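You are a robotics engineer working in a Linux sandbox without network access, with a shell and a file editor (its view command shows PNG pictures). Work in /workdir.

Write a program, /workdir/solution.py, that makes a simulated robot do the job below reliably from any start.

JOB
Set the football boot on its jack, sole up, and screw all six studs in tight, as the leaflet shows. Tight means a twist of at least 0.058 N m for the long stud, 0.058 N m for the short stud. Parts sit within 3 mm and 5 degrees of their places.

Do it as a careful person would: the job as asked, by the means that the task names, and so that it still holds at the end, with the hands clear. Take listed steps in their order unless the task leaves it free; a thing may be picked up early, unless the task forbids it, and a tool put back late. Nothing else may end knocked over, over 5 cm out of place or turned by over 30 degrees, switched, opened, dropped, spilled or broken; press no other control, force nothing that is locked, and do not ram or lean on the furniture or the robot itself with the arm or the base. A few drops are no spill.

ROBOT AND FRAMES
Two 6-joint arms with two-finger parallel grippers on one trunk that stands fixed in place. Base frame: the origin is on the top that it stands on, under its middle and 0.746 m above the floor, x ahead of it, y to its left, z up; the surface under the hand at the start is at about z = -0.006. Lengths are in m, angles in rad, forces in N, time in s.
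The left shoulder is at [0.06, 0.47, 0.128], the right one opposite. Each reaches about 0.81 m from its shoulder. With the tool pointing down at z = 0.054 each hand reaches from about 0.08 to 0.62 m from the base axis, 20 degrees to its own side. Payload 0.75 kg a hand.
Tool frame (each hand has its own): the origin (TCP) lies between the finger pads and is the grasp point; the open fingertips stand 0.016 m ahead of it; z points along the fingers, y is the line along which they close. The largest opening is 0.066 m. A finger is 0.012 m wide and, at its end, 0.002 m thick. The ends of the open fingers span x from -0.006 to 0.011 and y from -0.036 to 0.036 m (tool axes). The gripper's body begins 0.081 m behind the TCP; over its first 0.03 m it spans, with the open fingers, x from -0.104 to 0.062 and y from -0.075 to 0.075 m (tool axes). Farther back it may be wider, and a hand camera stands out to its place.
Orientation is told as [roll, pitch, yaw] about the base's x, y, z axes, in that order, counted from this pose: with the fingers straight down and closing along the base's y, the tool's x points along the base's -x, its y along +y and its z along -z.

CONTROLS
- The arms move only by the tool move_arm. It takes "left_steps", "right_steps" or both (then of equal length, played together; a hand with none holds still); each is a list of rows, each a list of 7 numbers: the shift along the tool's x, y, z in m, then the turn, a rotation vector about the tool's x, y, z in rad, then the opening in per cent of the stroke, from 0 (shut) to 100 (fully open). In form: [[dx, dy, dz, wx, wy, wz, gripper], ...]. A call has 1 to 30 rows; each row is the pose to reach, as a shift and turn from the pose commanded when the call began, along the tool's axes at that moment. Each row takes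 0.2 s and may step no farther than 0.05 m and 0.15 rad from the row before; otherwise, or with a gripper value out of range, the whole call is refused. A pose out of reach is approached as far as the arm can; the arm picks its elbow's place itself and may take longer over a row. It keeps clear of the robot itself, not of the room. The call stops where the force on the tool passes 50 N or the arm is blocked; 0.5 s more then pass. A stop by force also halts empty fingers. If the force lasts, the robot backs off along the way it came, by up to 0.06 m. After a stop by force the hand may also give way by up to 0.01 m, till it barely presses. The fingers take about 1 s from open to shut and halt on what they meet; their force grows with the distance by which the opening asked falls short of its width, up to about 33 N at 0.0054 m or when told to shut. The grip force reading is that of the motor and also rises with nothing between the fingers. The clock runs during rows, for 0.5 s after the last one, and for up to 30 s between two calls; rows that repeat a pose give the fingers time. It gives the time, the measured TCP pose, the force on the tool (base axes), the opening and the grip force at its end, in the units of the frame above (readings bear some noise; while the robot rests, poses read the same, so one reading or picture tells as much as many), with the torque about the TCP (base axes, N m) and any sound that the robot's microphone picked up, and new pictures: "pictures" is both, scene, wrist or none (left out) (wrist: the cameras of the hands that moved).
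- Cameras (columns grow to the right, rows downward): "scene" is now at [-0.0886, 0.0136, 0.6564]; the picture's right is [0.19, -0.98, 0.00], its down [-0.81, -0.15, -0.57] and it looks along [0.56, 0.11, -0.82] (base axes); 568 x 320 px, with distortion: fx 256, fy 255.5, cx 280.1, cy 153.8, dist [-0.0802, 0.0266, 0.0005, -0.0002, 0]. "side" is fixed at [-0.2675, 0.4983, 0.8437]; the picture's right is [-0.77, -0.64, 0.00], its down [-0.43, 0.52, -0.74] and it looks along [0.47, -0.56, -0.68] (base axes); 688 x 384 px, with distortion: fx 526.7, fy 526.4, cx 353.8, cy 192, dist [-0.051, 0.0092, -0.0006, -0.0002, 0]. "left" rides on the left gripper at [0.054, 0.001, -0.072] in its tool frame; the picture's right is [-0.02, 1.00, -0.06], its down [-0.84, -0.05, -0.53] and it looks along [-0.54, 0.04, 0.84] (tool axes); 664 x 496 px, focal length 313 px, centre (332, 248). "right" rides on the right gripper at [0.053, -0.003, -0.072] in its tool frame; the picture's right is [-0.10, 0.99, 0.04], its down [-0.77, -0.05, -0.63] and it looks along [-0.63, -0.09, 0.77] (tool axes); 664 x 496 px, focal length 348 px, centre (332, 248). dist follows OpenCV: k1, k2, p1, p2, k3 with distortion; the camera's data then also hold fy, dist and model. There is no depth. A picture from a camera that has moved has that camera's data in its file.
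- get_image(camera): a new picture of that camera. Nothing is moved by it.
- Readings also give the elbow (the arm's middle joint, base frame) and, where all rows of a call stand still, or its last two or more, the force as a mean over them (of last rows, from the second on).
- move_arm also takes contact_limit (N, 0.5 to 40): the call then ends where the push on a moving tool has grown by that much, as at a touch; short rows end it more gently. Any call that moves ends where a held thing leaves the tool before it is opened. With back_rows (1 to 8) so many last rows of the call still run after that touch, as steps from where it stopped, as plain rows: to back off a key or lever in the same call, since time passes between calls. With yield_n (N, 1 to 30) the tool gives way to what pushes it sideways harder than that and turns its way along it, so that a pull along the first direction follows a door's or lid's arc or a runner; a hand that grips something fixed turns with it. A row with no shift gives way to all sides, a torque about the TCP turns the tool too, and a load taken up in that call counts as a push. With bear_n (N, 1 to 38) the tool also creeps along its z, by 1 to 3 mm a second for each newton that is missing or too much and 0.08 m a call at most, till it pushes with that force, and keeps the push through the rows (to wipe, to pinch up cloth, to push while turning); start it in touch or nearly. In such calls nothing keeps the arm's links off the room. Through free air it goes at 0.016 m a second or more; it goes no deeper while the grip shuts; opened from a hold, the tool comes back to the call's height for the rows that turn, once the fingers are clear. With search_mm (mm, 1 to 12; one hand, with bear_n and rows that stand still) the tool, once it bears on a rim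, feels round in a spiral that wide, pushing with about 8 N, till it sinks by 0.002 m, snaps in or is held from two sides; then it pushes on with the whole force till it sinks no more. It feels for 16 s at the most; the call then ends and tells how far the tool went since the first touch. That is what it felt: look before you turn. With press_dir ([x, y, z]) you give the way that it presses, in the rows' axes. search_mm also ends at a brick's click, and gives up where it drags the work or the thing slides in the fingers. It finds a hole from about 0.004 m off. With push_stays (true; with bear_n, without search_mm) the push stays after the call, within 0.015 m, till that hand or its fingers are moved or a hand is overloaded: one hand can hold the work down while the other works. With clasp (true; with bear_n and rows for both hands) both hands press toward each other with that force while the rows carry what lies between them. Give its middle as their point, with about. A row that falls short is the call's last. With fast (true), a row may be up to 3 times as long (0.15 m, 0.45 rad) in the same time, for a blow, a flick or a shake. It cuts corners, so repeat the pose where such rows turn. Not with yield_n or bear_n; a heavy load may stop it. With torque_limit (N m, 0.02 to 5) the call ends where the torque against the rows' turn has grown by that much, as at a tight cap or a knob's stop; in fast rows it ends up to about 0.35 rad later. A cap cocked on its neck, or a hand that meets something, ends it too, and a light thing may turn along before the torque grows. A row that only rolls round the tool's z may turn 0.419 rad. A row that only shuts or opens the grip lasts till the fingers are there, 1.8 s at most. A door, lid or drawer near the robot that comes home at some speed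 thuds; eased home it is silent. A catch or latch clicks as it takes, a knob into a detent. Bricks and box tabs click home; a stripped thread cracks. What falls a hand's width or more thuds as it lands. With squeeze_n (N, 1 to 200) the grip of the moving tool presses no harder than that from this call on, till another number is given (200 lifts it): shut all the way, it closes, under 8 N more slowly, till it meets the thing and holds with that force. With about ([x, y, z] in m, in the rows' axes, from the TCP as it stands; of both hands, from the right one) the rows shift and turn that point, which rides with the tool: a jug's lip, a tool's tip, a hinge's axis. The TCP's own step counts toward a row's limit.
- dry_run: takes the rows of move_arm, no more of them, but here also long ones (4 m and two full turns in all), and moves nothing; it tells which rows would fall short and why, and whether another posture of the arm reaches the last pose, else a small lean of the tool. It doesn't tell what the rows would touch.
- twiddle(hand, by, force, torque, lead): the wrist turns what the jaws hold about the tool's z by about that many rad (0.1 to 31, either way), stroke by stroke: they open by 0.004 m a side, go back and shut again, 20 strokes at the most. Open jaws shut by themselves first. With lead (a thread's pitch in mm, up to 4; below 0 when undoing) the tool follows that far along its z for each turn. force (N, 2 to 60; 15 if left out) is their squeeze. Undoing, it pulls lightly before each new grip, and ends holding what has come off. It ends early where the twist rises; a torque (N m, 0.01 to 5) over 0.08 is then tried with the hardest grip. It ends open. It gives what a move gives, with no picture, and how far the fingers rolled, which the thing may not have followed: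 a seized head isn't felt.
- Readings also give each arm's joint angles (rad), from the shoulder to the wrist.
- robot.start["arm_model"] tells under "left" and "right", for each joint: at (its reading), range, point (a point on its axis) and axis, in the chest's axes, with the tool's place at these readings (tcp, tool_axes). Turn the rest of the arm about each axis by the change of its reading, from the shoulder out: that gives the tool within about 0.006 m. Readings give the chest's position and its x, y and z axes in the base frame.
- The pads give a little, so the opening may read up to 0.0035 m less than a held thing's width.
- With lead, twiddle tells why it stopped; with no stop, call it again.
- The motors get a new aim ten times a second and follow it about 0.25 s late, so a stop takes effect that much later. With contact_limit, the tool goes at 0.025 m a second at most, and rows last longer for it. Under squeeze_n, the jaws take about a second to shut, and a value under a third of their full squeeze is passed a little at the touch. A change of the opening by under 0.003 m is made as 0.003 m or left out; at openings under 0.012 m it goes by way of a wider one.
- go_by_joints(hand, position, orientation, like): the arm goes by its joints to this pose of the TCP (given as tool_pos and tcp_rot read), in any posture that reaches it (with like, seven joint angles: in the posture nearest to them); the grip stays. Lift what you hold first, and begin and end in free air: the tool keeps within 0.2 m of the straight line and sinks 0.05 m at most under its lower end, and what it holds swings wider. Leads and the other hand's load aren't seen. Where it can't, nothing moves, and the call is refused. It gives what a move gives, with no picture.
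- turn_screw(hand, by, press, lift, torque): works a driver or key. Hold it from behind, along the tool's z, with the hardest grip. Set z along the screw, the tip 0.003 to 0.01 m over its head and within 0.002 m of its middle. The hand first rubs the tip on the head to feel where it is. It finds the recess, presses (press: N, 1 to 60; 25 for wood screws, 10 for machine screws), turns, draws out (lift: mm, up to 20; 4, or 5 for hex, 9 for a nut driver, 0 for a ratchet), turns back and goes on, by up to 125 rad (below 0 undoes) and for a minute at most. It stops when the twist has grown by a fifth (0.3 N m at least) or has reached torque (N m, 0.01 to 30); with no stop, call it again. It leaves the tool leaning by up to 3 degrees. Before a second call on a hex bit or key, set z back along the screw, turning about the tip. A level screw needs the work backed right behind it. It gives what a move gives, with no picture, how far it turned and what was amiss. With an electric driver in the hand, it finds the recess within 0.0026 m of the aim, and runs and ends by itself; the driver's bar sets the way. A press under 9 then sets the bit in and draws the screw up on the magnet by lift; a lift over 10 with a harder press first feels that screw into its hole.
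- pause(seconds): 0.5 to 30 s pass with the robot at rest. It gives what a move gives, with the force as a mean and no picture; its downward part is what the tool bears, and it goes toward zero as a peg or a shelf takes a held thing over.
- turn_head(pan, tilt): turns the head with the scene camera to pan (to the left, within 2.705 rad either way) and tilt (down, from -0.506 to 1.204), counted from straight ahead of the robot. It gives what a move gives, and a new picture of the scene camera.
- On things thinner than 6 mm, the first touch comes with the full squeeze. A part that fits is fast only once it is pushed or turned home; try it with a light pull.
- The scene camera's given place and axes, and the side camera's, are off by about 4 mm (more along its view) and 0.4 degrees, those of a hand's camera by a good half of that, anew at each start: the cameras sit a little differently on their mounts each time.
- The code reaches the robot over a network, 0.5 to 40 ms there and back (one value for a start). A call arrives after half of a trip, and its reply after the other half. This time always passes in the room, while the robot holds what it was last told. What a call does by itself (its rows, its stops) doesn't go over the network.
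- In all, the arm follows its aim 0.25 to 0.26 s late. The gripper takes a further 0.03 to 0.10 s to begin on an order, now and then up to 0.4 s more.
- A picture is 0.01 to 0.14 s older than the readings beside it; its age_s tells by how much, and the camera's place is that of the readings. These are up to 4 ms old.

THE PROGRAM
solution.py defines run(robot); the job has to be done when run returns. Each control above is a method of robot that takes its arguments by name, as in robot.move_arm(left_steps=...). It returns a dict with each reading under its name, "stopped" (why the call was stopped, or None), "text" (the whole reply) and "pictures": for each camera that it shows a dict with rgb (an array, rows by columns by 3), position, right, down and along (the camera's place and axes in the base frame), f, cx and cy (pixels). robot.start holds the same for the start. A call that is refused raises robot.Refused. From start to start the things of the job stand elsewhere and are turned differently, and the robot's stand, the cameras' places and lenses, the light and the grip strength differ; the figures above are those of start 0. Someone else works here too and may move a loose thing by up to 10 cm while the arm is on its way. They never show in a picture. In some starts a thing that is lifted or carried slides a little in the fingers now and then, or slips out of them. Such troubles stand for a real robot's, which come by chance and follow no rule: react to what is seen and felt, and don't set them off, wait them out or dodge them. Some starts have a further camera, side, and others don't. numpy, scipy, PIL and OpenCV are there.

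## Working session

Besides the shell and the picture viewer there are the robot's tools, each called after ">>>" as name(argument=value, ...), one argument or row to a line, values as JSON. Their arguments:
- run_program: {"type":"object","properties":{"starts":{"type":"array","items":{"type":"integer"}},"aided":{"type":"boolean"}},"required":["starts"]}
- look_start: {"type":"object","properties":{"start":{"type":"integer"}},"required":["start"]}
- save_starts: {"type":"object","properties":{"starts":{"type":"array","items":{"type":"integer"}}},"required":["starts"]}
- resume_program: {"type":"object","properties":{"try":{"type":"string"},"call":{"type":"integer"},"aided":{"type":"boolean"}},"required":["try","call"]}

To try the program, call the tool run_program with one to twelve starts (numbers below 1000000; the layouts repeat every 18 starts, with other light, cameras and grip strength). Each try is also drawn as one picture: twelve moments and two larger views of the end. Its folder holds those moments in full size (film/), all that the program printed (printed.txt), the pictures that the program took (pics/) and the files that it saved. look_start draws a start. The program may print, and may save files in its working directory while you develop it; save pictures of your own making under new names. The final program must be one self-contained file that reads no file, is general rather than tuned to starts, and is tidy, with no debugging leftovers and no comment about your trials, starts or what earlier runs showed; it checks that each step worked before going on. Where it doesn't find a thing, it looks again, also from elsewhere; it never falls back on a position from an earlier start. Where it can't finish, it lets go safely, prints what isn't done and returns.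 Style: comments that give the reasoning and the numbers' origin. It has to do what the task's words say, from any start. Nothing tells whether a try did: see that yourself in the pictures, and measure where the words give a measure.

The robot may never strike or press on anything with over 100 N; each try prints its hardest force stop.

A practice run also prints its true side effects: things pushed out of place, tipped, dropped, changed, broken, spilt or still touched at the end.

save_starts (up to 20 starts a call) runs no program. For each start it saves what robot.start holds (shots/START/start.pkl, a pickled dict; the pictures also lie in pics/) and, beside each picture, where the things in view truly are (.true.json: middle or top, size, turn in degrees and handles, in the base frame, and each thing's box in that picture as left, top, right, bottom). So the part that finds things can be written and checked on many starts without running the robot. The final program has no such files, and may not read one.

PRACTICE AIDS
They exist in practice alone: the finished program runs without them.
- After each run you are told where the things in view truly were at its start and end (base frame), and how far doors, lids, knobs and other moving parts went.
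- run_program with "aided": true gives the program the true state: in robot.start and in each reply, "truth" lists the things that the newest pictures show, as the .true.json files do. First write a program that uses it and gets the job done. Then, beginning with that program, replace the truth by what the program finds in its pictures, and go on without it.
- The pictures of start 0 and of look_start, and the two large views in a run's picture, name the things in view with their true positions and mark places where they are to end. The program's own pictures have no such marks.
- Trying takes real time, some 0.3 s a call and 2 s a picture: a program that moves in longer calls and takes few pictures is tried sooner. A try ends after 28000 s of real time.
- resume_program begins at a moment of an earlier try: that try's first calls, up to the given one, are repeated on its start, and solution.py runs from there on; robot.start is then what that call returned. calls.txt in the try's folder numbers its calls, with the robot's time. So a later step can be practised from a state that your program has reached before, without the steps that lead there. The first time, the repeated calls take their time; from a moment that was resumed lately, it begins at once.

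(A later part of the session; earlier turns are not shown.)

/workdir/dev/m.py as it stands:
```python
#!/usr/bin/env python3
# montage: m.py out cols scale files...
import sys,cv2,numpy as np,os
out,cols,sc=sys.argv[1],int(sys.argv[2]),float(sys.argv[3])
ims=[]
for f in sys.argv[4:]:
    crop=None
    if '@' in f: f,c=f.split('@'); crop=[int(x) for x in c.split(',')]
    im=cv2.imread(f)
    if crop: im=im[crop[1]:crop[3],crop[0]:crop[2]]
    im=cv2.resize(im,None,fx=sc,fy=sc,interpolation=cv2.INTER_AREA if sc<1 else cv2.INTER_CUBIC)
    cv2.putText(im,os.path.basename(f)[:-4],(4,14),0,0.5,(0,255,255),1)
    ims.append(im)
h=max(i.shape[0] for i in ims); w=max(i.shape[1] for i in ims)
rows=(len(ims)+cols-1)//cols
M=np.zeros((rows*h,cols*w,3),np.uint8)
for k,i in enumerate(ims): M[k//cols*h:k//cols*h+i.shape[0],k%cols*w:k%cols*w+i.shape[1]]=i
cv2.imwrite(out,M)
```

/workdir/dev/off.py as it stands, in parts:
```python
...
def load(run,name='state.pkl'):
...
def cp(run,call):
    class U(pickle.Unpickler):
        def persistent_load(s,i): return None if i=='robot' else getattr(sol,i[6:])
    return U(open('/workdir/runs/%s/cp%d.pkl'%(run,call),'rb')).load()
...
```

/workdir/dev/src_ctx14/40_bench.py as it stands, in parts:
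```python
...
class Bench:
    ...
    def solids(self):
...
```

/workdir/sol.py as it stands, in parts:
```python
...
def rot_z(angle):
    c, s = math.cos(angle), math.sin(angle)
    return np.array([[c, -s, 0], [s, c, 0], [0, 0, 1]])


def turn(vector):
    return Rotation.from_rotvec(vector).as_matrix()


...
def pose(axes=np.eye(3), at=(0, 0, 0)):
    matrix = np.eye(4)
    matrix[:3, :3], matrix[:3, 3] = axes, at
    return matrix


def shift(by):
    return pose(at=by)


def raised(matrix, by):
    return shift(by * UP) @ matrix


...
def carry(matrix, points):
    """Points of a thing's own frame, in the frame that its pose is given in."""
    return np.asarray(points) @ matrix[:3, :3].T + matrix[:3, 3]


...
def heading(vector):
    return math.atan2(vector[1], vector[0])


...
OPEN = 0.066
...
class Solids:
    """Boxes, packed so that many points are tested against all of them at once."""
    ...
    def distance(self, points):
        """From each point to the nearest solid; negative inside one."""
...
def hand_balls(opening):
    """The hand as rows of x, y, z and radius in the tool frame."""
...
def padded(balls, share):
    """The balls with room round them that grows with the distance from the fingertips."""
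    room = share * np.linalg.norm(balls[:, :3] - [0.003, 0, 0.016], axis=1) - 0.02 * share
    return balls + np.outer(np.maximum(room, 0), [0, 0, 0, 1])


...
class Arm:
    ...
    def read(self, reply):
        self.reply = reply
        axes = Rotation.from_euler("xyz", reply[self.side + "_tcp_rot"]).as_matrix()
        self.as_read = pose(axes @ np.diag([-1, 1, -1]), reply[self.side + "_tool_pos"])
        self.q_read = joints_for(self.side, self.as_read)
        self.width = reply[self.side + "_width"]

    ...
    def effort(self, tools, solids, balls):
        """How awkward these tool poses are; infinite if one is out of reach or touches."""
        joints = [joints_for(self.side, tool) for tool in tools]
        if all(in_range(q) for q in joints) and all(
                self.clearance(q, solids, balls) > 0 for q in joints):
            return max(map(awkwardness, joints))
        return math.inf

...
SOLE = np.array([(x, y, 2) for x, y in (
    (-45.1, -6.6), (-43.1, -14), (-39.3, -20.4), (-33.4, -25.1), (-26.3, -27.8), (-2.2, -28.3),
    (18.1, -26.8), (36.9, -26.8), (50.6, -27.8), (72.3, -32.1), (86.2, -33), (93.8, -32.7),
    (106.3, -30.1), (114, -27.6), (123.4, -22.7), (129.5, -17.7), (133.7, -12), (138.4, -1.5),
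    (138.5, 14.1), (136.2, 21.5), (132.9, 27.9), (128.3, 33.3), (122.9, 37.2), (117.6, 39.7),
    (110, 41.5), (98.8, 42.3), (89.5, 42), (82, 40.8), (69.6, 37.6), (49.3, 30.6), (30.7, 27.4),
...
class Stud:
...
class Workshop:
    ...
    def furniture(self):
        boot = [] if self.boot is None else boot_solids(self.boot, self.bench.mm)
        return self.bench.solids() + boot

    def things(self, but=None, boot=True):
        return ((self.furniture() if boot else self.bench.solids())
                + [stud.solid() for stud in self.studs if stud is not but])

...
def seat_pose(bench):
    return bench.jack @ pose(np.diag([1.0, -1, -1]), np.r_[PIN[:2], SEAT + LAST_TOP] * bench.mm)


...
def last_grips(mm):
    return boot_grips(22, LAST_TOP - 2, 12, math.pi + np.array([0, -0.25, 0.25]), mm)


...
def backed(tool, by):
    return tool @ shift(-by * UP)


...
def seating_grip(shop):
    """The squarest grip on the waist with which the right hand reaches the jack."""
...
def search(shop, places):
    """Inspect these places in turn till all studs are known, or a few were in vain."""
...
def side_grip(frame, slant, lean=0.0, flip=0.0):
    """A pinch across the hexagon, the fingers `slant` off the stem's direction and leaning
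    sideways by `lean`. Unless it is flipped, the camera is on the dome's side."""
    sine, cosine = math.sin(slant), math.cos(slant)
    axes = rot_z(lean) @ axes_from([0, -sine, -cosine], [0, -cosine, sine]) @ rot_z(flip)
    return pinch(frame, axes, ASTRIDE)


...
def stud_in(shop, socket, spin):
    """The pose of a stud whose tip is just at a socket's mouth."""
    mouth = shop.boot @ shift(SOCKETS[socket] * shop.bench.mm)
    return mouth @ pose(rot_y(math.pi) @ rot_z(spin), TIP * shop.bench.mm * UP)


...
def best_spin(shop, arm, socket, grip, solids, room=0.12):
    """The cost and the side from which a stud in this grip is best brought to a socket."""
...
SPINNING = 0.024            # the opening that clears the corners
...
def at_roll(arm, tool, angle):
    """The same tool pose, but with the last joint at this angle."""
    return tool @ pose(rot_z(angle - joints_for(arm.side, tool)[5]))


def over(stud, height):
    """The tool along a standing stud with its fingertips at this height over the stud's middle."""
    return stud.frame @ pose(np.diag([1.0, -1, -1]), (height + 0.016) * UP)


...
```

View /workdir/runs/064_start244/film.png

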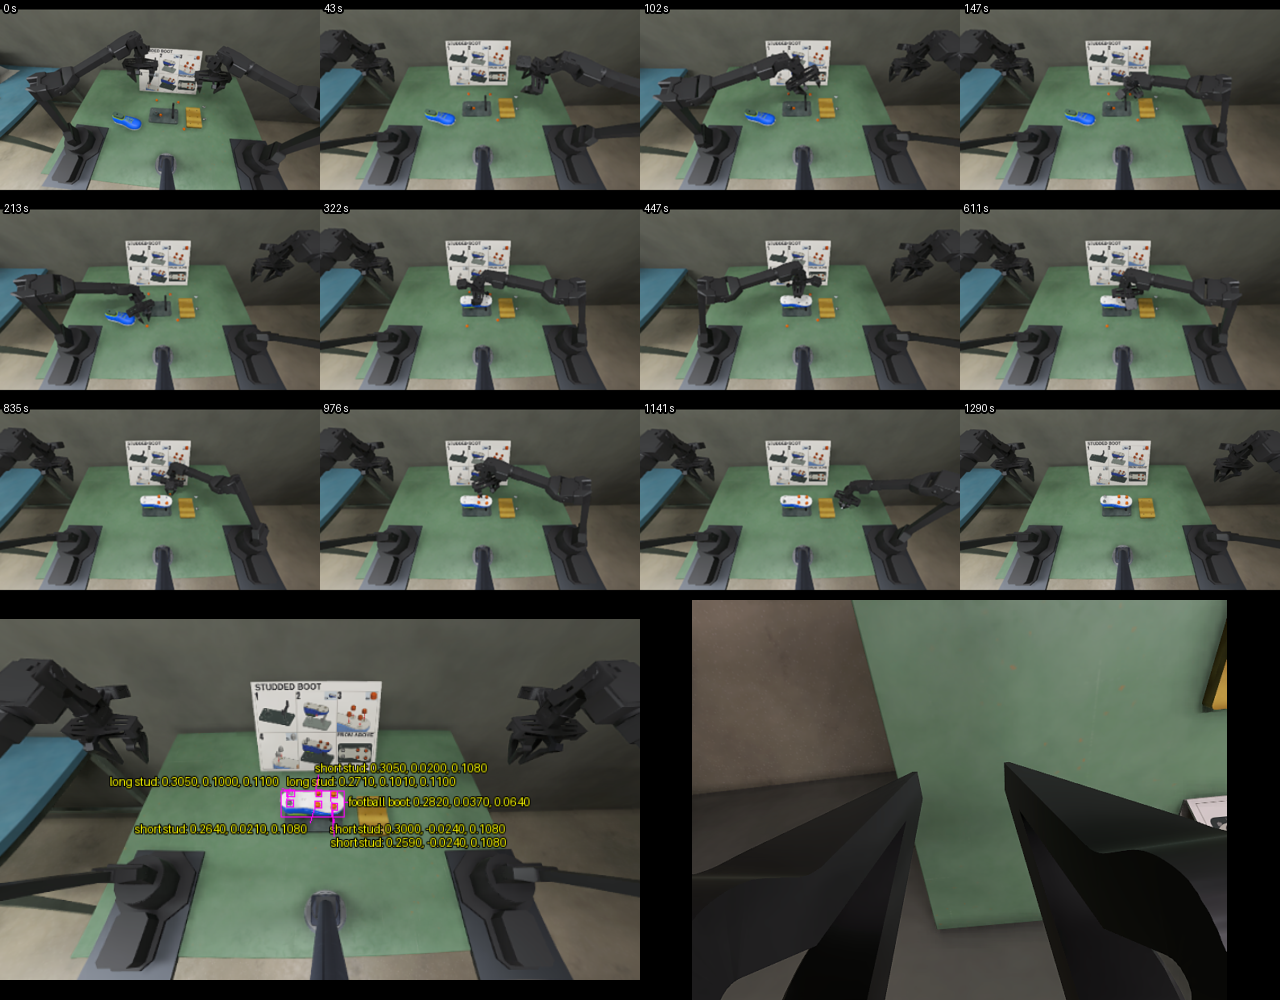

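```bash
cd /workdir && cat > dev/calls.py <<'E'
import sys
L=[l.split() for l in open('/workdir/runs/%s/calls.txt'%sys.argv[1])]
t=0; line=[]; k=0
for n,tt,_,name in [l[:4] for l in L]:
    d=float(tt)-t; t=float(tt)
    if name=='get_image':
        if int(sys.argv[2])<=int(n)<=int(sys.argv[3]): print(' '.join(line if len(line)<22 else line[:5]+['..%d..'%len(line)]+line[-9:]),'P',n)
        line=[]
    else: line.append('%.1f'%d)
E
python3 dev/calls.py 064_start244 30 900
```

```text
4.5 P 30
6.9 3.3 P 33
7.1 3.3 P 36
7.7 3.1 P 39
4.7 5.7 P 42
7.1 6.5 P 45
7.2 P 47
5.8 6.1 P 50
7.0 3.3 P 53
5.0 0.9 5.6 P 57
2.3 1.0 0.9 0.9 0.9 1.0 0.9 1.7 6.8 2.1 1.8 0.9 1.0 0.9 2.2 2.4 1.0 P 75
2.8 3.8 P 78
2.2 1.0 0.9 0.9 1.7 6.7 2.1 1.7 1.0 0.9 2.1 2.1 0.9 P 92
5.0 P 94
3.2 P 96
1.6 1.7 1.5 2.1 8.2 1.5 4.1 0.9 P 105
6.8 2.9 P 108
1.2 1.8 1.4 0.9 1.5 4.6 P 115
9.0 4.7 P 118
3.7 P 120
3.1 1.0 0.9 0.9 0.9 6.2 P 127
3.1 2.1 4.4 0.9 3.9 P 133
2.7 6.6 1.3 P 137
2.4 0.9 0.9 1.8 6.5 1.5 P 144
1.8 1.3 1.0 1.9 2.2 P 150
2.3 0.9 0.9 1.7 5.4 0.9 P 157
2.2 P 159
2.2 1.0 1.7 0.9 1.1 ..109.. 0.8 0.7 0.7 0.7 0.7 1.0 1.7 2.3 1.0 P 269
2.1 P 271
5.5 0.9 4.6 1.5 P 276
2.4 0.9 1.0 0.9 0.9 0.9 0.9 1.8 6.7 4.0 P 287
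2.0 1.3 1.0 1.7 1.1 1.7 5.2 0.9 P 296
2.2 P 298
2.5 1.0 1.7 0.9 1.0 ..62.. 0.7 0.8 0.7 0.7 0.7 1.0 1.7 3.4 0.9 P 361
2.2 P 363
7.4 1.6 0.9 5.0 P 368
2.4 0.9 0.9 1.8 6.6 4.3 P 375
1.8 1.3 0.9 0.9 1.0 0.9 0.9 2.1 2.2 P 385
2.3 0.9 P 388
2.8 1.7 P 391
1.8 1.3 0.9 2.2 2.1 P 397
2.3 1.4 0.9 0.9 1.7 6.2 0.9 P 405
2.2 P 407
1.3 0.9 0.9 1.0 1.7 ..81.. 0.7 0.7 0.8 0.7 0.7 0.9 1.8 4.9 1.0 P 489
2.1 P 491
4.9 1.0 6.3 0.9 P 496
2.6 0.9 0.9 1.0 0.9 0.9 0.9 1.8 6.5 4.0 P 507
1.8 1.6 0.9 0.9 1.9 2.2 P 514
2.7 1.3 1.5 1.0 0.9 1.7 6.7 1.1 0.9 P 524
2.1 P 526
1.6 1.0 1.9 0.9 1.0 ..76.. 0.7 1.0 0.7 0.7 0.7 1.0 1.7 4.0 0.9 P 603
2.1 P 605
1.6 6.0 P 608
2.7 0.9 1.0 0.9 1.7 6.7 6.5 1.6 P 617
1.8 1.7 1.0 0.9 0.9 0.9 1.0 1.7 2.1 P 627
2.2 1.4 1.3 1.3 1.0 0.9 1.7 6.6 1.3 4.2 P 638
2.1 P 640
1.1 0.9 0.9 2.0 0.9 ..58.. 0.7 0.7 0.8 0.7 0.7 0.9 1.8 1.7 0.9 P 699
2.2 P 701
4.6 3.5 P 704
2.7 0.9 1.0 1.7 3.3 1.7 0.9 1.0 2.1 1.9 0.9 P 716
3.0 5.2 P 719
2.8 0.9 0.9 1.8 6.6 1.3 P 726
1.8 1.3 1.0 0.9 1.9 2.1 P 733
1.8 1.0 0.9 1.7 4.8 3.9 P 740
2.2 P 742
1.5 1.0 0.9 1.7 0.9 ..65.. 0.7 0.7 0.8 0.7 0.8 0.9 1.8 2.1 0.9 P 808
2.2 P 810
2.6 P 812
```

```bash
cd /workdir && python3 - <<'E'
import pickle
S=pickle.load(open('runs/060_start214/state.pkl','rb'))
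print([l for l in S['pics'][-1]['reply']['text'].split('\n') if 'stops' in l])
E
python3 dev/calls.py 060_start214 370 410; ls runs/064_start244/pics | grep png | tr '\n' ' ' | sed 's/.png//g; s/_left/L/g; s/_right/R/g'
```

```text
['stops so far: 1, the hardest at 50 N']
1.7 6.5 1.2 P 372
2.6 0.9 0.9 1.7 6.6 1.3 P 379
1.9 1.5 0.9 1.0 0.9 0.9 1.9 2.1 P 388
2.2 1.4 1.3 1.3 P 393
2.1 1.1 1.7 4.5 4.4 0.9 P 400
2.2 P 402
000L 000R 000_scene 000_side 004_scene 006R 009R 013R 016R 018R 022R 027L 031L 037L 039L 043L 047L 051R 055L 059R 062R 066L 070R 075L 095L 099L 114L 117L 119L 129R 133R 140R 144R 146R 154R 160L 165L 173L 179L 187L 189L 304L 306L 311R 323R 333R 335R 400R 402R 408L 415L 426L 429L 432L 438L 446L 448L 533L 535L 540R 552R 559R 569R 572R 650R 653R 656R 665R 675R 687L 689L 749L 751L 754R 767R 770R 777R 784R 791L 793L 861L 863L 865L 
```

```bash
cd /workdir && cat > solution.py <<'E'
def run(robot):
    s = robot.start
    print(s['stopped'], [l for l in s['text'].split('\n') if 'stops' in l], *[(k, s[h + k]) for h in ('left', 'right') for k in ('_tool_pos', '_wrist_force', '_width')])
E
```

```text
(no output)
```

>>> resume_program(
  try="064_start244",
  call=368,
)

```text
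start 244: the program ran to its end; ended at 653 s after 0 calls; force stops 1, the hardest at 50 N; side effects: the hand isn't clear of stud; picture: runs/065_start244/film.png
truly, at the start (base frame, m): football boot middle [0.219, 0.255, 0.033], turned -104.0 degrees; long stud middle [0.378, -0.231, 0.001], turned 82.0 degrees; long stud middle [0.285, -0.225, 0.001], turned 105.0 degrees; short stud middle [0.405, 0.096, 0.001], turned -136.0 degrees; short stud middle [0.398, -0.055, 0.001], turned -13.0 degrees; short stud middle [0.281, 0.055, 0.01], turned -9.0 degrees; short stud middle [0.207, -0.093, 0.001], turned -161.0 degrees; leaflet middle [0.581, 0.027, 0.126], turned -90.0 degrees
truly, at the end (base frame, m): football boot middle [0.282, 0.037, 0.064], turned -90.0 degrees; long stud middle [0.378, -0.231, 0.001], turned 82.0 degrees; long stud middle [0.285, -0.225, 0.001], turned 105.0 degrees; short stud middle [0.304, 0.021, 0.108], turned -12.0 degrees; short stud middle [0.398, -0.055, 0.001], turned -13.0 degrees; short stud middle [0.169, 0.09, 0.001], turned 149.0 degrees; short stud middle [0.26, -0.024, 0.107], turned 107.0 degrees; leaflet middle [0.581, 0.027, 0.126], turned -90.0 degrees
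None [] ('_tool_pos', [0.1615, 0.0863, 0.0391]) ('_wrist_force', [0.1, 5.7, 1.8]) ('_width', 0.027) ('_tool_pos', [0.2965, -0.466, 0.2674]) ('_wrist_force', [6.3, -0.4, 3.6]) ('_width', 0.0656)
```

>>> resume_program(
  try="064_start244",
  call=127,
)

```text
start 244: the program ran to its end; ended at 322 s after 0 calls; force stops 0; side effects: boot is still touched; picture: runs/066_start244/film.png
truly, at the start (base frame, m): football boot middle [0.219, 0.255, 0.033], turned -104.0 degrees; long stud middle [0.378, -0.231, 0.001], turned 82.0 degrees; long stud middle [0.285, -0.225, 0.001], turned 105.0 degrees; short stud middle [0.405, 0.096, 0.001], turned -136.0 degrees; short stud middle [0.398, -0.055, 0.001], turned -13.0 degrees; short stud middle [0.281, 0.055, 0.01], turned -9.0 degrees; short stud middle [0.207, -0.093, 0.001], turned -161.0 degrees; leaflet middle [0.581, 0.027, 0.126], turned -90.0 degrees
truly, at the end (base frame, m): football boot middle [0.284, 0.037, 0.064], turned -88.0 degrees; long stud middle [0.378, -0.231, 0.001], turned 82.0 degrees; long stud middle [0.285, -0.225, 0.001], turned 105.0 degrees; short stud middle [0.419, 0.089, 0.001], turned 90.0 degrees; short stud middle [0.398, -0.055, 0.001], turned -13.0 degrees; short stud middle [0.169, 0.09, 0.001], turned 149.0 degrees; short stud middle [0.207, -0.093, 0.001], turned -161.0 degrees; leaflet middle [0.581, 0.027, 0.126], turned -90.0 degrees
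None [] ('_tool_pos', [0.2984, 0.4745, 0.2693]) ('_wrist_force', [1.9, -1.2, -2.4]) ('_width', 0.0656) ('_tool_pos', [0.2893, 0.0449, 0.1049]) ('_wrist_force', [-7.2, -16.9, 2.5]) ('_width', 0.0543)
```

```bash
cd /workdir && cat > solution.py <<'E'
def run(robot):
    print([l for l in robot.start['text'].split('\n') if not l.startswith(('left','chest','head'))])
    robot.get_image(camera='right'); robot.get_image(camera='scene'); robot.get_image(camera='side')
E
```

```text
(no output)
```

>>> resume_program(
  try="064_start244",
  call=291,
)

```text
start 244: the program ran to its end; ended at 542 s after 3 calls; force stops 1, the hardest at 50 N; side effects: stud is still touched; picture: runs/067_start244/film.png
truly, at the start (base frame, m): football boot middle [0.219, 0.255, 0.033], turned -104.0 degrees; long stud middle [0.378, -0.231, 0.001], turned 82.0 degrees; long stud middle [0.285, -0.225, 0.001], turned 105.0 degrees; short stud middle [0.405, 0.096, 0.001], turned -136.0 degrees; short stud middle [0.398, -0.055, 0.001], turned -13.0 degrees; short stud middle [0.281, 0.055, 0.01], turned -9.0 degrees; short stud middle [0.207, -0.093, 0.001], turned -161.0 degrees; leaflet middle [0.581, 0.027, 0.126], turned -90.0 degrees
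truly, at the end (base frame, m): football boot middle [0.282, 0.037, 0.064], turned -91.0 degrees; long stud middle [0.378, -0.231, 0.001], turned 82.0 degrees; long stud middle [0.285, -0.225, 0.001], turned 105.0 degrees; short stud middle [0.304, 0.021, 0.108], turned -12.0 degrees; short stud middle [0.398, -0.055, 0.001], turned -13.0 degrees; short stud middle [0.169, 0.09, 0.001], turned 149.0 degrees; short stud middle [0.26, -0.023, 0.115], turned 178.0 degrees; leaflet middle [0.581, 0.027, 0.126], turned -90.0 degrees
['time_s: 541.6', 'right_tool_pos: [0.2558, -0.0354, 0.1153]', 'right_tcp_rot: [0.021, 0.93, 3.088]', 'right_wrist_force: [0.2, -0.5, 0.6]', 'right_wrist_torque: [-0.01, 0.0, 0.02]', 'right_width: 0.0154', 'right_grip_force: 33.4', 'right_joint angles: [1.491, 0.445, 0.0, 1.606, -0.986, 1.292, -1.192]', 'right_elbow: [0.0749, -0.2879, 0.3731]', "right joints allow a turn about the tool's z of: [4.189, -1.745]", 'stops so far: 1, the hardest at 50 N', 'stopped in row 6 (right hand): the force on the tool passed its limit at 50 N (the readings are from after the stop); the commanded pose is now the measured one']
```

>>> resume_program(
  try="064_start244",
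  call=292,
)

```text
start 244: the program ran to its end; ended at 543 s after 3 calls; force stops 1, the hardest at 50 N; side effects: the hand isn't clear of stud; picture: runs/068_start244/film.png
truly, at the start (base frame, m): football boot middle [0.219, 0.255, 0.033], turned -104.0 degrees; long stud middle [0.378, -0.231, 0.001], turned 82.0 degrees; long stud middle [0.285, -0.225, 0.001], turned 105.0 degrees; short stud middle [0.405, 0.096, 0.001], turned -136.0 degrees; short stud middle [0.398, -0.055, 0.001], turned -13.0 degrees; short stud middle [0.281, 0.055, 0.01], turned -9.0 degrees; short stud middle [0.207, -0.093, 0.001], turned -161.0 degrees; leaflet middle [0.581, 0.027, 0.126], turned -90.0 degrees
truly, at the end (base frame, m): football boot middle [0.282, 0.037, 0.064], turned -90.0 degrees; long stud middle [0.378, -0.231, 0.001], turned 82.0 degrees; long stud middle [0.285, -0.225, 0.001], turned 105.0 degrees; short stud middle [0.304, 0.021, 0.108], turned -12.0 degrees; short stud middle [0.398, -0.055, 0.001], turned -13.0 degrees; short stud middle [0.169, 0.09, 0.001], turned 149.0 degrees; short stud middle [0.26, -0.024, 0.112], turned 177.0 degrees; leaflet middle [0.581, 0.027, 0.126], turned -90.0 degrees
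['time_s: 542.7', 'right_tool_pos: [0.2556, -0.0344, 0.1154]', 'right_tcp_rot: [0.017, 0.929, 3.09]', 'right_wrist_force: [0.1, 5.3, 0.3]', 'right_mean force: [0.62, 3.9, 0.22]', 'right_wrist_torque: [-0.07, 0.06, -0.08]', 'right_width: 0.0273', 'right_grip_force: 0.0', 'right_joint angles: [1.491, 0.445, 0.0, 1.606, -0.988, 1.286, -1.192]', 'right_elbow: [0.0749, -0.288, 0.3731]', "right joints allow a turn about the tool's z of: [4.189, -1.745]", 'stops so far: 1, the hardest at 50 N']
```

```bash
cd /workdir && python3 dev/final.py && cmp solution.py dev/clean_064.py; python3 - <<'E'
import glob,re,numpy as np
np.set_printoptions(precision=1,suppress=True,linewidth=160)
for r in ('040','051','052','059','060','063'):
    F=[];P=[]
    for f in glob.glob(f'runs/{r}_*/log.txt'):
        for l in open(f):
            if ' down [' in l:
                a=[np.array(x.split(),float) for x in re.findall(r'\[([^\]]*)\]',l)[:3]]; F.append(a[2]); P.append(np.r_[a[0],a[1]])
    F=np.array(F);P=np.array(P); n=np.linalg.norm(F,axis=1); print(r,len(F),np.percentile(n,[50,90]),np.sort(n)[-4:],'tipz',np.percentile(P[:,5],[0,10,50,90,100]),'missz',np.percentile(P[:,2],[0,10,90,100]))
E
python3 dev/m.py dev/v.png 3 0.66 runs/064_start244/pics/323_right.png $(ls runs/067_start244/pics/*right.png | tail -1) runs/064_start244/pics/333_right.png
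```

```text
lines 2673 longest 109 False []
040 76 [ 7.8 10.6] [11.1 11.3 11.5 12.8] tipz [-3.  -1.7 -0.2  1.2  3. ] missz [-2.1 -0.6  0.6  0.9]
051 73 [7.9 9.9] [10.3 10.3 11.1 13.3] tipz [-2.2 -1.6 -0.   2.   3.9] missz [-1.6 -0.5  0.9  2.6]
052 76 [ 7.2 10.8] [11.7 11.7 11.9 12.3] tipz [-3.8 -2.1  0.1  1.9  3.2] missz [-1.8 -0.6  0.7  2.7]
059 79 [7.  9.6] [11.  12.1 12.5 13.7] tipz [-3.5 -1.5  0.3  1.6  4.1] missz [-4.8 -0.5  0.8  3.7]
060 73 [ 7.8 11. ] [13.1 13.5 15.5 17.9] tipz [-3.6 -2.1  0.4  1.9  3.8] missz [-2.9 -0.8  1.   2.1]
063 80 [ 7.  10.4] [11.5 12.1 13.7 14. ] tipz [-4.  -1.8  0.1  1.8  4.8] missz [-1.  -0.4  1.1  3.7]
```

View /workdir/dev/v.png

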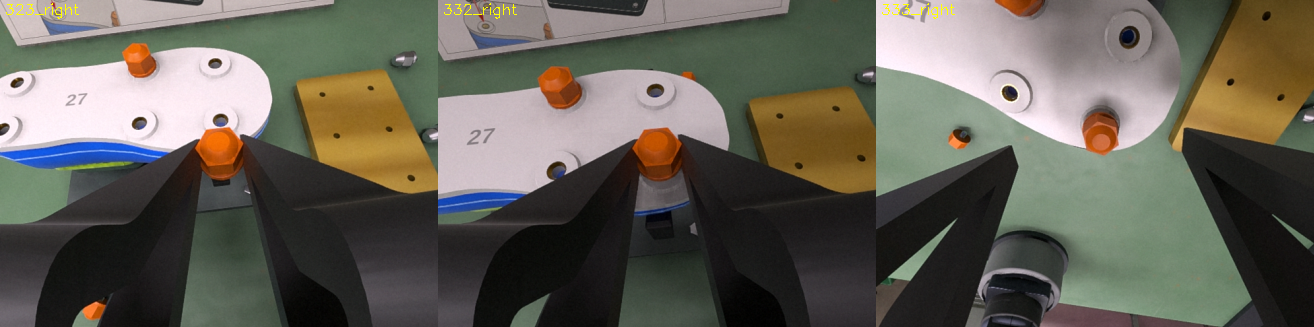

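```bash
cd /workdir && ls runs/067_start244/pics | tail -7; python3 dev/m.py dev/v.png 2 1 $(ls runs/067_start244/pics/*scene.png | tail -1) $(ls runs/067_start244/pics/*side.png | tail -1)
```

```text
332_right.json
332_right.png
333_scene.json
333_scene.png
334_side.json
334_side.png
```

View /workdir/dev/v.png

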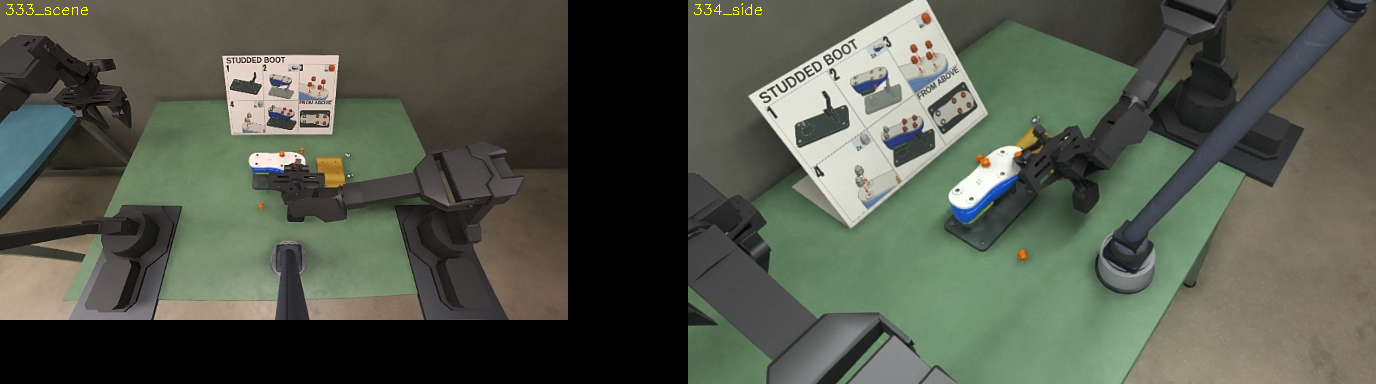

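```bash
cd /workdir; cat src/00_head.py src/80_mount.py
```

```text
"""Set the football boot on its jack, sole up, and screw its six studs in tight."""

import functools
import itertools
import math
from operator import itemgetter

import cv2
import numpy as np
from scipy import ndimage
from scipy.linalg import block_diag
from scipy.optimize import least_squares
from scipy.spatial.transform import Rotation

MM = 0.001
UP = np.array([0.0, 0.0, 1.0])
LEVEL = np.eye(3)[:2]
RANDOM = np.random.default_rng(0)


class Trouble(Exception):
    """A step did not work; the message says which."""


# ------------------------------------------------------- mounting the boot
# No wrist can turn the boot right over above the table. So one hand lifts it by its last and
# holds it sideways, and the other takes it by the waist from the sole's side and sets it down.

def seat_pose(bench):
    return bench.jack @ pose(np.diag([1.0, -1, -1]), np.r_[PIN[:2], SEAT + LAST_TOP] * bench.mm)


def boot_grips(x, z, depth, tilts, mm):
    """Tool poses in the boot's frame that close across it, with the fingertips `depth` beyond
    the point x, z; each comes with its lean from the square grip."""
    return [(abs(math.sin(tilt)), pose(rot_y(tilt) @ rot_z(flip), np.array([x, 0, z]) * mm)
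             @ shift((depth * mm - 0.016) * UP)) for tilt in tilts for flip in (0, math.pi)]


def last_grips(mm):
    return boot_grips(22, LAST_TOP - 2, 12, math.pi + np.array([0, -0.25, 0.25]), mm)


def waist_grips(mm):
    """As near the boot's balance point as its width allows, so that it does not pivot."""
    return boot_grips(32, 5, 16, np.arange(-0.75, 0.1, 0.15), mm)


def instep_grips(mm):
    """From sole to instep, as near the boot's middle as the opening allows. A lean toward the
    toe leaves the waist free for the other hand."""
    return [(abs(side * lean - 0.4),
             pose(axes_from(side * rot_z(lean)[:, 1], [way, 0, 0]), np.array([72, 3, 27]) * mm)
             @ shift((10 * mm - 0.016) * UP))
            for side, way, lean in itertools.product((1, -1), (1, -1), np.linspace(-0.6, 0.6, 7))]


def backed(tool, by):
    return tool @ shift(-by * UP)


def locate_boot(shop):
    """Look at the boot from above; gives the picture."""
    bench = shop.bench
    for _ in range(3):
        if shop.boot is None:
            for arm in shop.arms:
                arm.park()
            shop.boot = find_boot([shop.overview()], bench)[0]
        arm = shop.nearest_arm(shop.boot[:3, 3])
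        ends = np.array([(-45, 0, 70), (0, 0, 85), (140, 0, 35), (90, 45, 35), (90, -35, 35)])
        view = shop.look_at(arm, carry(shop.boot, ends * bench.mm), (0.27, 0.36), 0.4)
        expected = shop.boot
        shop.boot, fit = find_boot([view], bench)
        note("boot", fit, length((shop.boot - expected)[:3, 3]), shop.boot[2, :3])
        if fit < 0.7:
            shop.boot = None
        elif length((shop.boot - expected)[:3, 3]) < 0.03:
            return view
    raise Trouble("the boot is not to be seen")


def grasp_boot(shop, view, grips, width, lift):
    """Lift the boot, just seen in this picture, by the left hand's easiest of these grips."""
    arm, solids, balls = shop.left, Solids(shop.things(boot=False)), padded(hand_balls(OPEN), 0.1)
    choice = cheapest((lean + arm.effort([shop.boot @ grip, backed(shop.boot @ grip, 0.06),
                                          raised(shop.boot @ grip, lift + 0.01)], solids, balls), grip)
                      for lean, grip in grips)
    if choice is None:
        raise Trouble("the boot lies where the fingers cannot get round it")
    grip = choice[0]
    arm.other.park()
    arm.travel(backed(shop.boot @ grip, 0.06), OPEN)
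    expected = shop.boot @ grip
    shop.boot, fit = find_boot([view, shop.picture(arm)], shop.bench)
    note("boot close", fit, (shop.boot @ grip - expected)[:3, 3] * 1e3, shop.boot[2, :3])
    if fit < 0.65 or length((shop.boot @ grip - expected)[:2, 3]) > 0.012:
        raise Trouble("the boot is no longer where it was seen")
    arm.settle(backed(shop.boot @ grip, 0.045), within=2 * MM, along=5 * MM)
    arm.line(shop.boot @ grip, 0.01)
    arm.settle(shop.boot @ grip, within=2 * MM)
    if abs(arm.grip(0) - width) > 0.007:
        arm.grip(OPEN)
        arm.line(backed(arm.tool, 0.06))
        raise Trouble("the fingers did not close on the boot")
    note("grasped", arm)
    arm.hold(inverse(arm.tool) @ shop.boot, boot_balls(shop.bench.mm))
    shop.boot = None
    arm.line(raised(arm.tool, lift), 0.008)


def pivoted(held, by):
    """A held pose, turned about the line through the middles of the pads."""
    return pose(rot_y(by), 0.008 * UP) @ raised(held, -0.008)


def lift_boot(shop):
    """Get the boot into one of the hands, however it rests."""
    view, arm, mm = locate_boot(shop), shop.left, shop.bench.mm
    if shop.boot[2, 2] > 0.7:
        grasp_boot(shop, view, last_grips(mm), 26 * mm, 0.05)
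    elif shop.boot[2, 2] < -0.7:
        take_boot(shop, shop.boot)
    else:       # held ahead of its balance point, it may swing till it hangs heel down
        grasp_boot(shop, view, instep_grips(mm), 54 * mm, 0.13)
        arm.held = max((pivoted(arm.held, by) for by in np.arange(-2.4, 2.4, 0.1)),
                       key=lambda held: (arm.tool @ held)[2, 0])
        arm.load = np.vstack([arm.load, moved_balls(arm.held, boot_balls(mm))])


def seating_grip(shop):
    """The squarest grip on the waist with which the right hand reaches the jack."""
    seat, solids = seat_pose(shop.bench), Solids(shop.bench.solids())
    choice = cheapest((3 * lean + shop.right.effort(
        [seat @ grip, raised(seat @ grip, 0.05), backed(seat @ grip, 0.06)], solids,
        padded(hand_balls(OPEN), 0.05)), grip) for lean, grip in waist_grips(shop.bench.mm))
    if choice is None:
        raise Trouble("the jack is out of reach")
    return choice[0]


def letting_go(arm, tool):
    """Back from this pose till the fingers are well clear of their load."""
    return backed(tool, 0.05 - arm.load[:, 2].min(initial=0))


def meeting_place(shop, take):
    """A pose for the boot, its sole upright and as low as can be, that suits both arms."""
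    giver, taker = shop.arms
    solids, hand = Solids(shop.things()), hand_balls(OPEN) + [0, 0, 0, 0.025]
    laden = np.vstack([hand, giver.load + [0, 0, 0, 0.03]])
    hanging, choices = abs(giver.held[1, 2]) > 0.7, []
    for _ in range(4000):
        way = rot_z(RANDOM.uniform(0, math.pi))[:, 0]
        boot = pose(axes_from(way, UP if hanging else np.cross(RANDOM.choice([-1, 1]) * UP, way)),
                    RANDOM.uniform([0.1, -0.1, 0.1], [0.35, 0.25, 0.3]))
        tool = giver.placing(boot)
        cost = 8 * boot[2, 3] + taker.effort([boot @ take, backed(boot @ take, 0.08)], solids, hand)
        if cost < math.inf:
            choices.append((cost + giver.effort([tool, letting_go(giver, tool)], solids, laden), boot))
    choice = cheapest(choices)
    if choice is None:
        raise Trouble("the hands have no room to pass the boot")
    return choice[0]


def take_boot(shop, boot):
    """Grip the boot, which is at this pose, by its waist with the right hand."""
    arm, mm, take = shop.right, shop.bench.mm, seating_grip(shop)
    if shop.left.held is None:
        shop.left.park()
    arm.travel(backed(boot @ take, 0.06), OPEN)
    boot, fit = track_sole(shop.picture(arm), boot, mm, None)
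    note("nearer", fit, boot[:3, 3] * 1e3)
    if fit < 0.25:
        raise Trouble("the sole is no longer where it was seen")
    arm.settle(backed(boot @ take, 0.045), within=1.5 * MM, along=5 * MM)
    arm.line(boot @ take, 0.01)
    arm.settle(boot @ take, within=2 * MM, along=3 * MM)
    if not 0.046 < arm.grip(0) < 0.06:
        arm.grip(OPEN)
        arm.line(backed(arm.tool, 0.06))
        raise Trouble("the fingers did not close on the boot's waist")
    arm.hold(inverse(arm.tool) @ boot, boot_balls(mm))
    shop.boot = None


def pass_boot(shop):
    (giver, taker), mm, take = shop.arms, shop.bench.mm, seating_grip(shop)
    giver.travel(giver.placing(meeting_place(shop, take)))
    expected = giver.tool @ giver.held
    # From farther off, the fingers hide less of a sole that hangs otherwise than expected.
    distances = np.array([0.16, 0.24]) + 0.03 * (shop.setbacks % 4)
    view = shop.look_at(taker, carry(expected, SOCKETS * mm), distances, 0.7, expected[:3, 2])
    found = (find_sole(view, giver.tool @ pivoted(giver.held, by), mm, 0.03)
             for by in sorted(np.linspace(-1.6, 1.6, 9), key=abs))
    boot = next((boot for boot in found
                 if boot is not None and track_sole(view, boot, mm, None)[1] > 0.3), None)
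    if boot is None:
        raise Trouble("the sole of the lifted boot is not to be seen")
    note("passing", (inverse(expected) @ boot)[:3, 3] * 1e3, turn_of(inverse(expected) @ boot), track_sole(view, boot, mm, None)[1])
    giver.hold(inverse(giver.tool) @ boot, boot_balls(mm))
    if taker.effort([boot @ take], Solids(shop.things()), hand_balls(OPEN)) == math.inf:
        raise Trouble("the lifted boot has swung out of the other hand's reach")
    take_boot(shop, boot)
    away = letting_go(giver, giver.tool)
    giver.grip(OPEN)
    giver.line(away)


def see_held_boot(shop, arm):
    """Follow the boot in the fingers; gives where the last's hole is in the tool frame."""
    held, fit = fit_held_sole(shop.picture(arm), arm.held, shop.bench.mm)
    note("held", fit, (held @ inverse(arm.held))[:3, 3] * 1e3, turn_of(held @ inverse(arm.held)))
    if fit > 0.2:       # half of the sole is out of the picture, so a good fit is 0.3 to 0.4
        arm.hold(held, boot_balls(shop.bench.mm))
    return carry(arm.held, LAST_TOP * shop.bench.mm * UP)


def over_pin(shop, slope, offset):
    """The tool pose that has the boot's toe down by `slope` and its hole `offset` mm from the
    pin's top, along the jack's axes."""
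    bench = shop.bench
    hole = bench.jack @ pose(rot_y(slope) @ np.diag([1.0, -1, -1]), PIN * bench.mm + np.array(offset) * MM)
    return shop.right.placing(hole @ shift(-LAST_TOP * bench.mm * UP))


def feel_along(shop, goal):
    """Weave to this pose under a light push; gives the hole's offset, as for over_pin."""
    arm, jack = shop.right, shop.bench.jack
    arm.press_along([shift(aside * MM * jack[:3, 1]) @ between(arm.tool, goal, part)
                     for part, aside in zip(np.linspace(0, 1, 16), [2.5, 0, -2.5, 0] * 4)], 5)
    off = (carry(inverse(jack) @ arm.tool, see_held_boot(shop, arm)) - PIN * shop.bench.mm) / MM
    note("searched", off, "slope", -(arm.tool @ arm.held)[2, 0], arm)
    return off


def seat_boot(shop):
    """Get the last's hole onto the pin, which is too close a fit to be hit by sight.

    The last is drawn back over the pin with the boot sloping by 0.14 rad, which just keeps its
    toe off the cradle. The pin's rim dips into the hole and holds it. Levelled and eased to and
    fro, the boot then slides down.
    """
    arm = shop.right
    shop.left.park()
    see_held_boot(shop, arm)
    arm.travel(over_pin(shop, 0.14, [0, 0, 40]))
    for aside in (0, 0, 3, -3):
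        see_held_boot(shop, arm)
        arm.line(over_pin(shop, 0.14, [4, aside, 10]), 0.006)
        hole = see_held_boot(shop, arm)
        arm.settle(over_pin(shop, 0.14, [4, aside, 4]), hole)
        off = feel_along(shop, over_pin(shop, 0.14, [-7, aside, 4]))
        for ahead in (4, -5, 5, -6):
            if length(off[:2]) < 6 and off[2] > -8:         # half the pin's length
                off = feel_along(shop, over_pin(shop, 0.01, off + [ahead, 0, 0]))
        if length(off[:2]) < 10 and off[2] < -8:
            shop.boot = seat_pose(shop.bench)
            arm.grip(OPEN)
            arm.line(backed(arm.tool, 0.06), 0.01)
            return
        arm.line(raised(arm.tool, 0.035), 0.006)
    raise Trouble("the boot does not go onto the pin")


def check_seat(shop):
    """Look for the sole over the jack; gives the boot's pose if it is there, seated or not."""
    mm, seat = shop.bench.mm, seat_pose(shop.bench)
    arm = shop.nearest_arm(seat[:3, 3])
    view = shop.look_at(arm, carry(seat, (SOCKETS - UP) * mm), (0.17, 0.25), 0.5)
    hiding = Solids(shop.things(boot=False))
    # Studs hide the sockets, which alone tell a tilt; the outline then has to fit a level sole.
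    boot, fit = max((track_sole(view, guess, mm, hiding)
                     for guess in (seat, find_sole(view, seat, mm, 0.03)) if guess is not None),
                    key=itemgetter(1))
    off = inverse(seat) @ boot
    note("seated", view.no, fit, off[:3, 3] * 1e3, turn_of(off))
    # Anywhere but down on the pin, the boot is off by far more than the camera errs.
    shop.seated = fit > 0.35 and length(off[:3, 3]) < 0.006 and length(turn_of(off)) < 0.1
    return boot if fit > 0.35 else None


def mount_boot(shop):
    """Go on from wherever the boot is: on the table, in either hand or askew on the jack."""
    if shop.left.held is None and shop.right.held is None:
        on_table = shop.boot is not None and shop.boot[2, 2] > -0.7
        boot = None if on_table else check_seat(shop)
        if boot is None:
            shop.boot = shop.boot if on_table else None
            lift_boot(shop)
        else:
            shop.boot = boot
            if shop.seated:
                return
            take_boot(shop, boot)
    if shop.right.held is None:
        pass_boot(shop)
    seat_boot(shop)
    boot = check_seat(shop)
    if not shop.seated:
        raise Trouble("the boot does not sit on its jack")
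    shop.boot = pose(axes_from(-UP, boot[:3, 0]), boot[:3, 3])


def square_boot(shop):
    """Look at the boot once more. Screwing can wedge it askew in its cradle, beyond its free
    play of 0.03 rad; a grip on its waist then turns it back."""
    mount_boot(shop)
    seat, solids = seat_pose(shop.bench), Solids(shop.things(boot=False))
    off = inverse(seat) @ shop.boot
    if abs(off[1, 3]) < 2.5 * MM and length(turn_of(off)) < 0.042:
        return
    balls = padded(np.vstack([hand_balls(OPEN), hand_balls(0.052)]), 0.05)
    grips = boot_grips(22, 5, 16, (0, -0.2, 0.2), shop.bench.mm)       # midway between the studs
    choice = cheapest((lean + arm.effort([seat @ grip, backed(seat @ grip, 0.05)], solids, balls),
                       arm, grip) for lean, grip in grips for arm in shop.arms)
    if choice is None:
        raise Trouble("the boot sits askew, and no hand gets round it")
    arm, grip = choice
    arm.other.park()
    arm.travel(backed(shop.boot @ grip, 0.05), OPEN)
    arm.settle(backed(shop.boot @ grip, 0.03), within=1.5 * MM, along=5 * MM)
    arm.line(shop.boot @ grip, 0.01)
    arm.settle(shop.boot @ grip, along=3 * MM)
    try:
        arm.grip(0, 15)
        arm.line(seat @ grip, MM, free=False)
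        note("squared", (inverse(seat) @ arm.tool @ inverse(grip))[:3, 3] * 1e3, turn_of(inverse(seat) @ arm.tool @ inverse(grip)), arm)
    finally:
        arm.grip(OPEN)
        arm.line(backed(arm.tool, 0.05), 0.01)
    mount_boot(shop)
```

```bash
cd /workdir/dev && grep -n "def jack" -B1 -A4 ../src/40_bench.py; cat > t87.py <<'E'
from off import *
import glob,re,copy
rng=np.random.default_rng(1); runs=[]
for d in sorted(glob.glob('/workdir/runs/060_*')+glob.glob('/workdir/runs/063_*'))[:18]:
    m=re.search(r'checkpoint (\d+) cleared',open(d+'/log.txt').read()); runs.append((d.split('/')[-1],int(m[1])))
bad=[];n=0
for r in runs:
    w=cp(*r); mm=w.bench.mm; z=w.boot[2,3]; so=Solids(w.things(boot=False)); balls=padded(hand_balls(OPEN),.1)
    for _ in range(60):
        c=rng.uniform([.12,.04],[.42,.34]); yaw=np.radians(rng.uniform(130,280))
        boot=pose(rot_z(yaw),[*c,z])@shift([-.047,-.005,0])
        P=carry(boot,SOLE*mm); P[:,2]=z+.009
        if so.distance(P).min()<.008 or Solids(w.bench.solids()).distance(P+.015*w.bench.jack[:3,0]).min()<.008: continue
        n+=1
        if min(w.left.effort([boot@g,backed(boot@g,.06),raised(boot@g,.06)],so,balls) for _,g in last_grips(mm))==math.inf: bad.append((r[0][-3:],*np.round(c,2),round(np.degrees(yaw)),round(float(w.bench.jack[0,3]),2)))
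print(n,len(bad),[tuple(map(float,b)) for b in bad[:14]])
bad=[]
for k in range(120):
    w=cp(*runs[k%18]); b=w.bench; old=b.jack; w.studs=[]
    x,y,yaw=rng.uniform([.2,-.13,-112],[.36,.12,-70]); b.numbers[:3]=x,y,np.radians(yaw)
    assert abs(b.jack[0,3]-x)<1e-6 and abs(np.degrees(heading(b.jack[:3,0]))-yaw)<.01
    b.leaflet=None
    w.boot=seat_pose(b); why=''
    try: seating_grip(w)
    except Trouble: why+='S'
    so=Solids(w.furniture()); balls=padded(hand_balls(SPINNING),.05); ly=pose(turn([math.pi/2,0,0]))
    for s in range(6):
        st=Stud('short',stud_in(w,s,0),b.mm)
        if min(a.effort([at_roll(a,over(st,h),t) for h in (0,.02) for t in np.linspace(-2.3,2.3,7)],so,balls) for a in w.arms)==math.inf: why+='T%d'%s
        if min(best_spin(w,a,s,side_grip(ly,.96),so)[0] for a in w.arms)>1.5: why+='P%d'%s
    if why: bad.append((round(float(x),2),round(float(y),2),round(yaw),why))
print(len(bad),bad[:20])
E
python3 t87.py
```

```text
258 0 []Traceback (most recent call last):
  File "/workdir/dev/t87.py", line 21, in <module>
    assert abs(b.jack[0,3]-x)<1e-6 and abs(np.degrees(heading(b.jack[:3,0]))-yaw)<.01
           ^^^^^^^^^^^^^^^^^^^^^^^^^^^^^^^^^^^^^^^^^^^^^^^^^^^^^^^^^^^^^^^^^^^^^^^^^^
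AssertionError
```

```bash
cd /workdir/dev && grep -n "^class Bench" -A34 ../src/40_bench.py
```

```text
69:class Bench:
70-    """Where jack, rack and leaflet stand; and the arms' errors, which are solved with them."""
71-
72-    # What each unknown may be expected to be off by: an arm's errors, then `numbers`.
73-    ARM_SPREAD = np.array([0.03, 0.015, 0.02, 0.06, 0.06, 0.08, 0.005, 0.005]
74-                          + [0.00025] * 3 + [0.005] * 3)
75-    SPREAD = np.array([0.012, 0.012, 0.006, 0.03, 0.04, 0.001, 0.001, 0.003])
76-
77-    def __init__(self, arms):
78-        self.arms = arms
79-        self.numbers = self.guess = None    # jack x, y, z, heading; scale; rack x, y, heading
80-        self.leaflet = None
81-        self.sightings = {}                 # view: {landmark's index: pixel}
82-        self.camera_offsets = {arm: [] for arm in arms}
83-
84-    @staticmethod
85-    def frames(numbers):
86-        jack = pose(rot_z(numbers[3]), numbers[:3])
87-        return jack, jack @ pose(rot_z(numbers[7]), [numbers[5], numbers[6], 0])
88-
89-    jack = property(lambda self: self.frames(self.numbers)[0])
90-    rack = property(lambda self: self.frames(self.numbers)[1])
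91-    table = property(lambda self: self.numbers[2])
92-    mm = property(lambda self: self.numbers[4] * MM)    # one of the model's mm, in m
93-
94-    def landmarks(self, numbers):
95-        """The six rack holes, then the four bolts."""
96-        jack, rack = self.frames(numbers)
97-        mm = numbers[4] * MM
98-        return np.vstack([carry(rack, RACK_HOLES * mm), carry(jack, BOLTS * mm)])
99-
100-    def ground(self, points):
101-        """The height of what a stud at these points would lie on: table, plate, rack or mounted
102-        sole. Within 4 mm of a slab there is no room for it on the table."""
103-        height = np.full(np.shape(points)[:-1], self.table)
```

```bash
cd /workdir/dev && sed -i 's/b.numbers\[:3\]=/b.numbers[[0,1,3]]=/; s/range(60)/range(200)/' t87.py && python3 t87.py
```

```text
840 2 [(216.0, 0.41, 0.32, 149.0, 0.26), (220.0, 0.4, 0.31, 193.0, 0.24)]
5 [(0.35, -0.05, -97, 'T5'), (0.36, -0.07, -104, 'T5'), (0.36, 0.02, -105, 'T3'), (0.34, -0.06, -97, 'T5'), (0.34, 0.06, -78, 'T1')]
```

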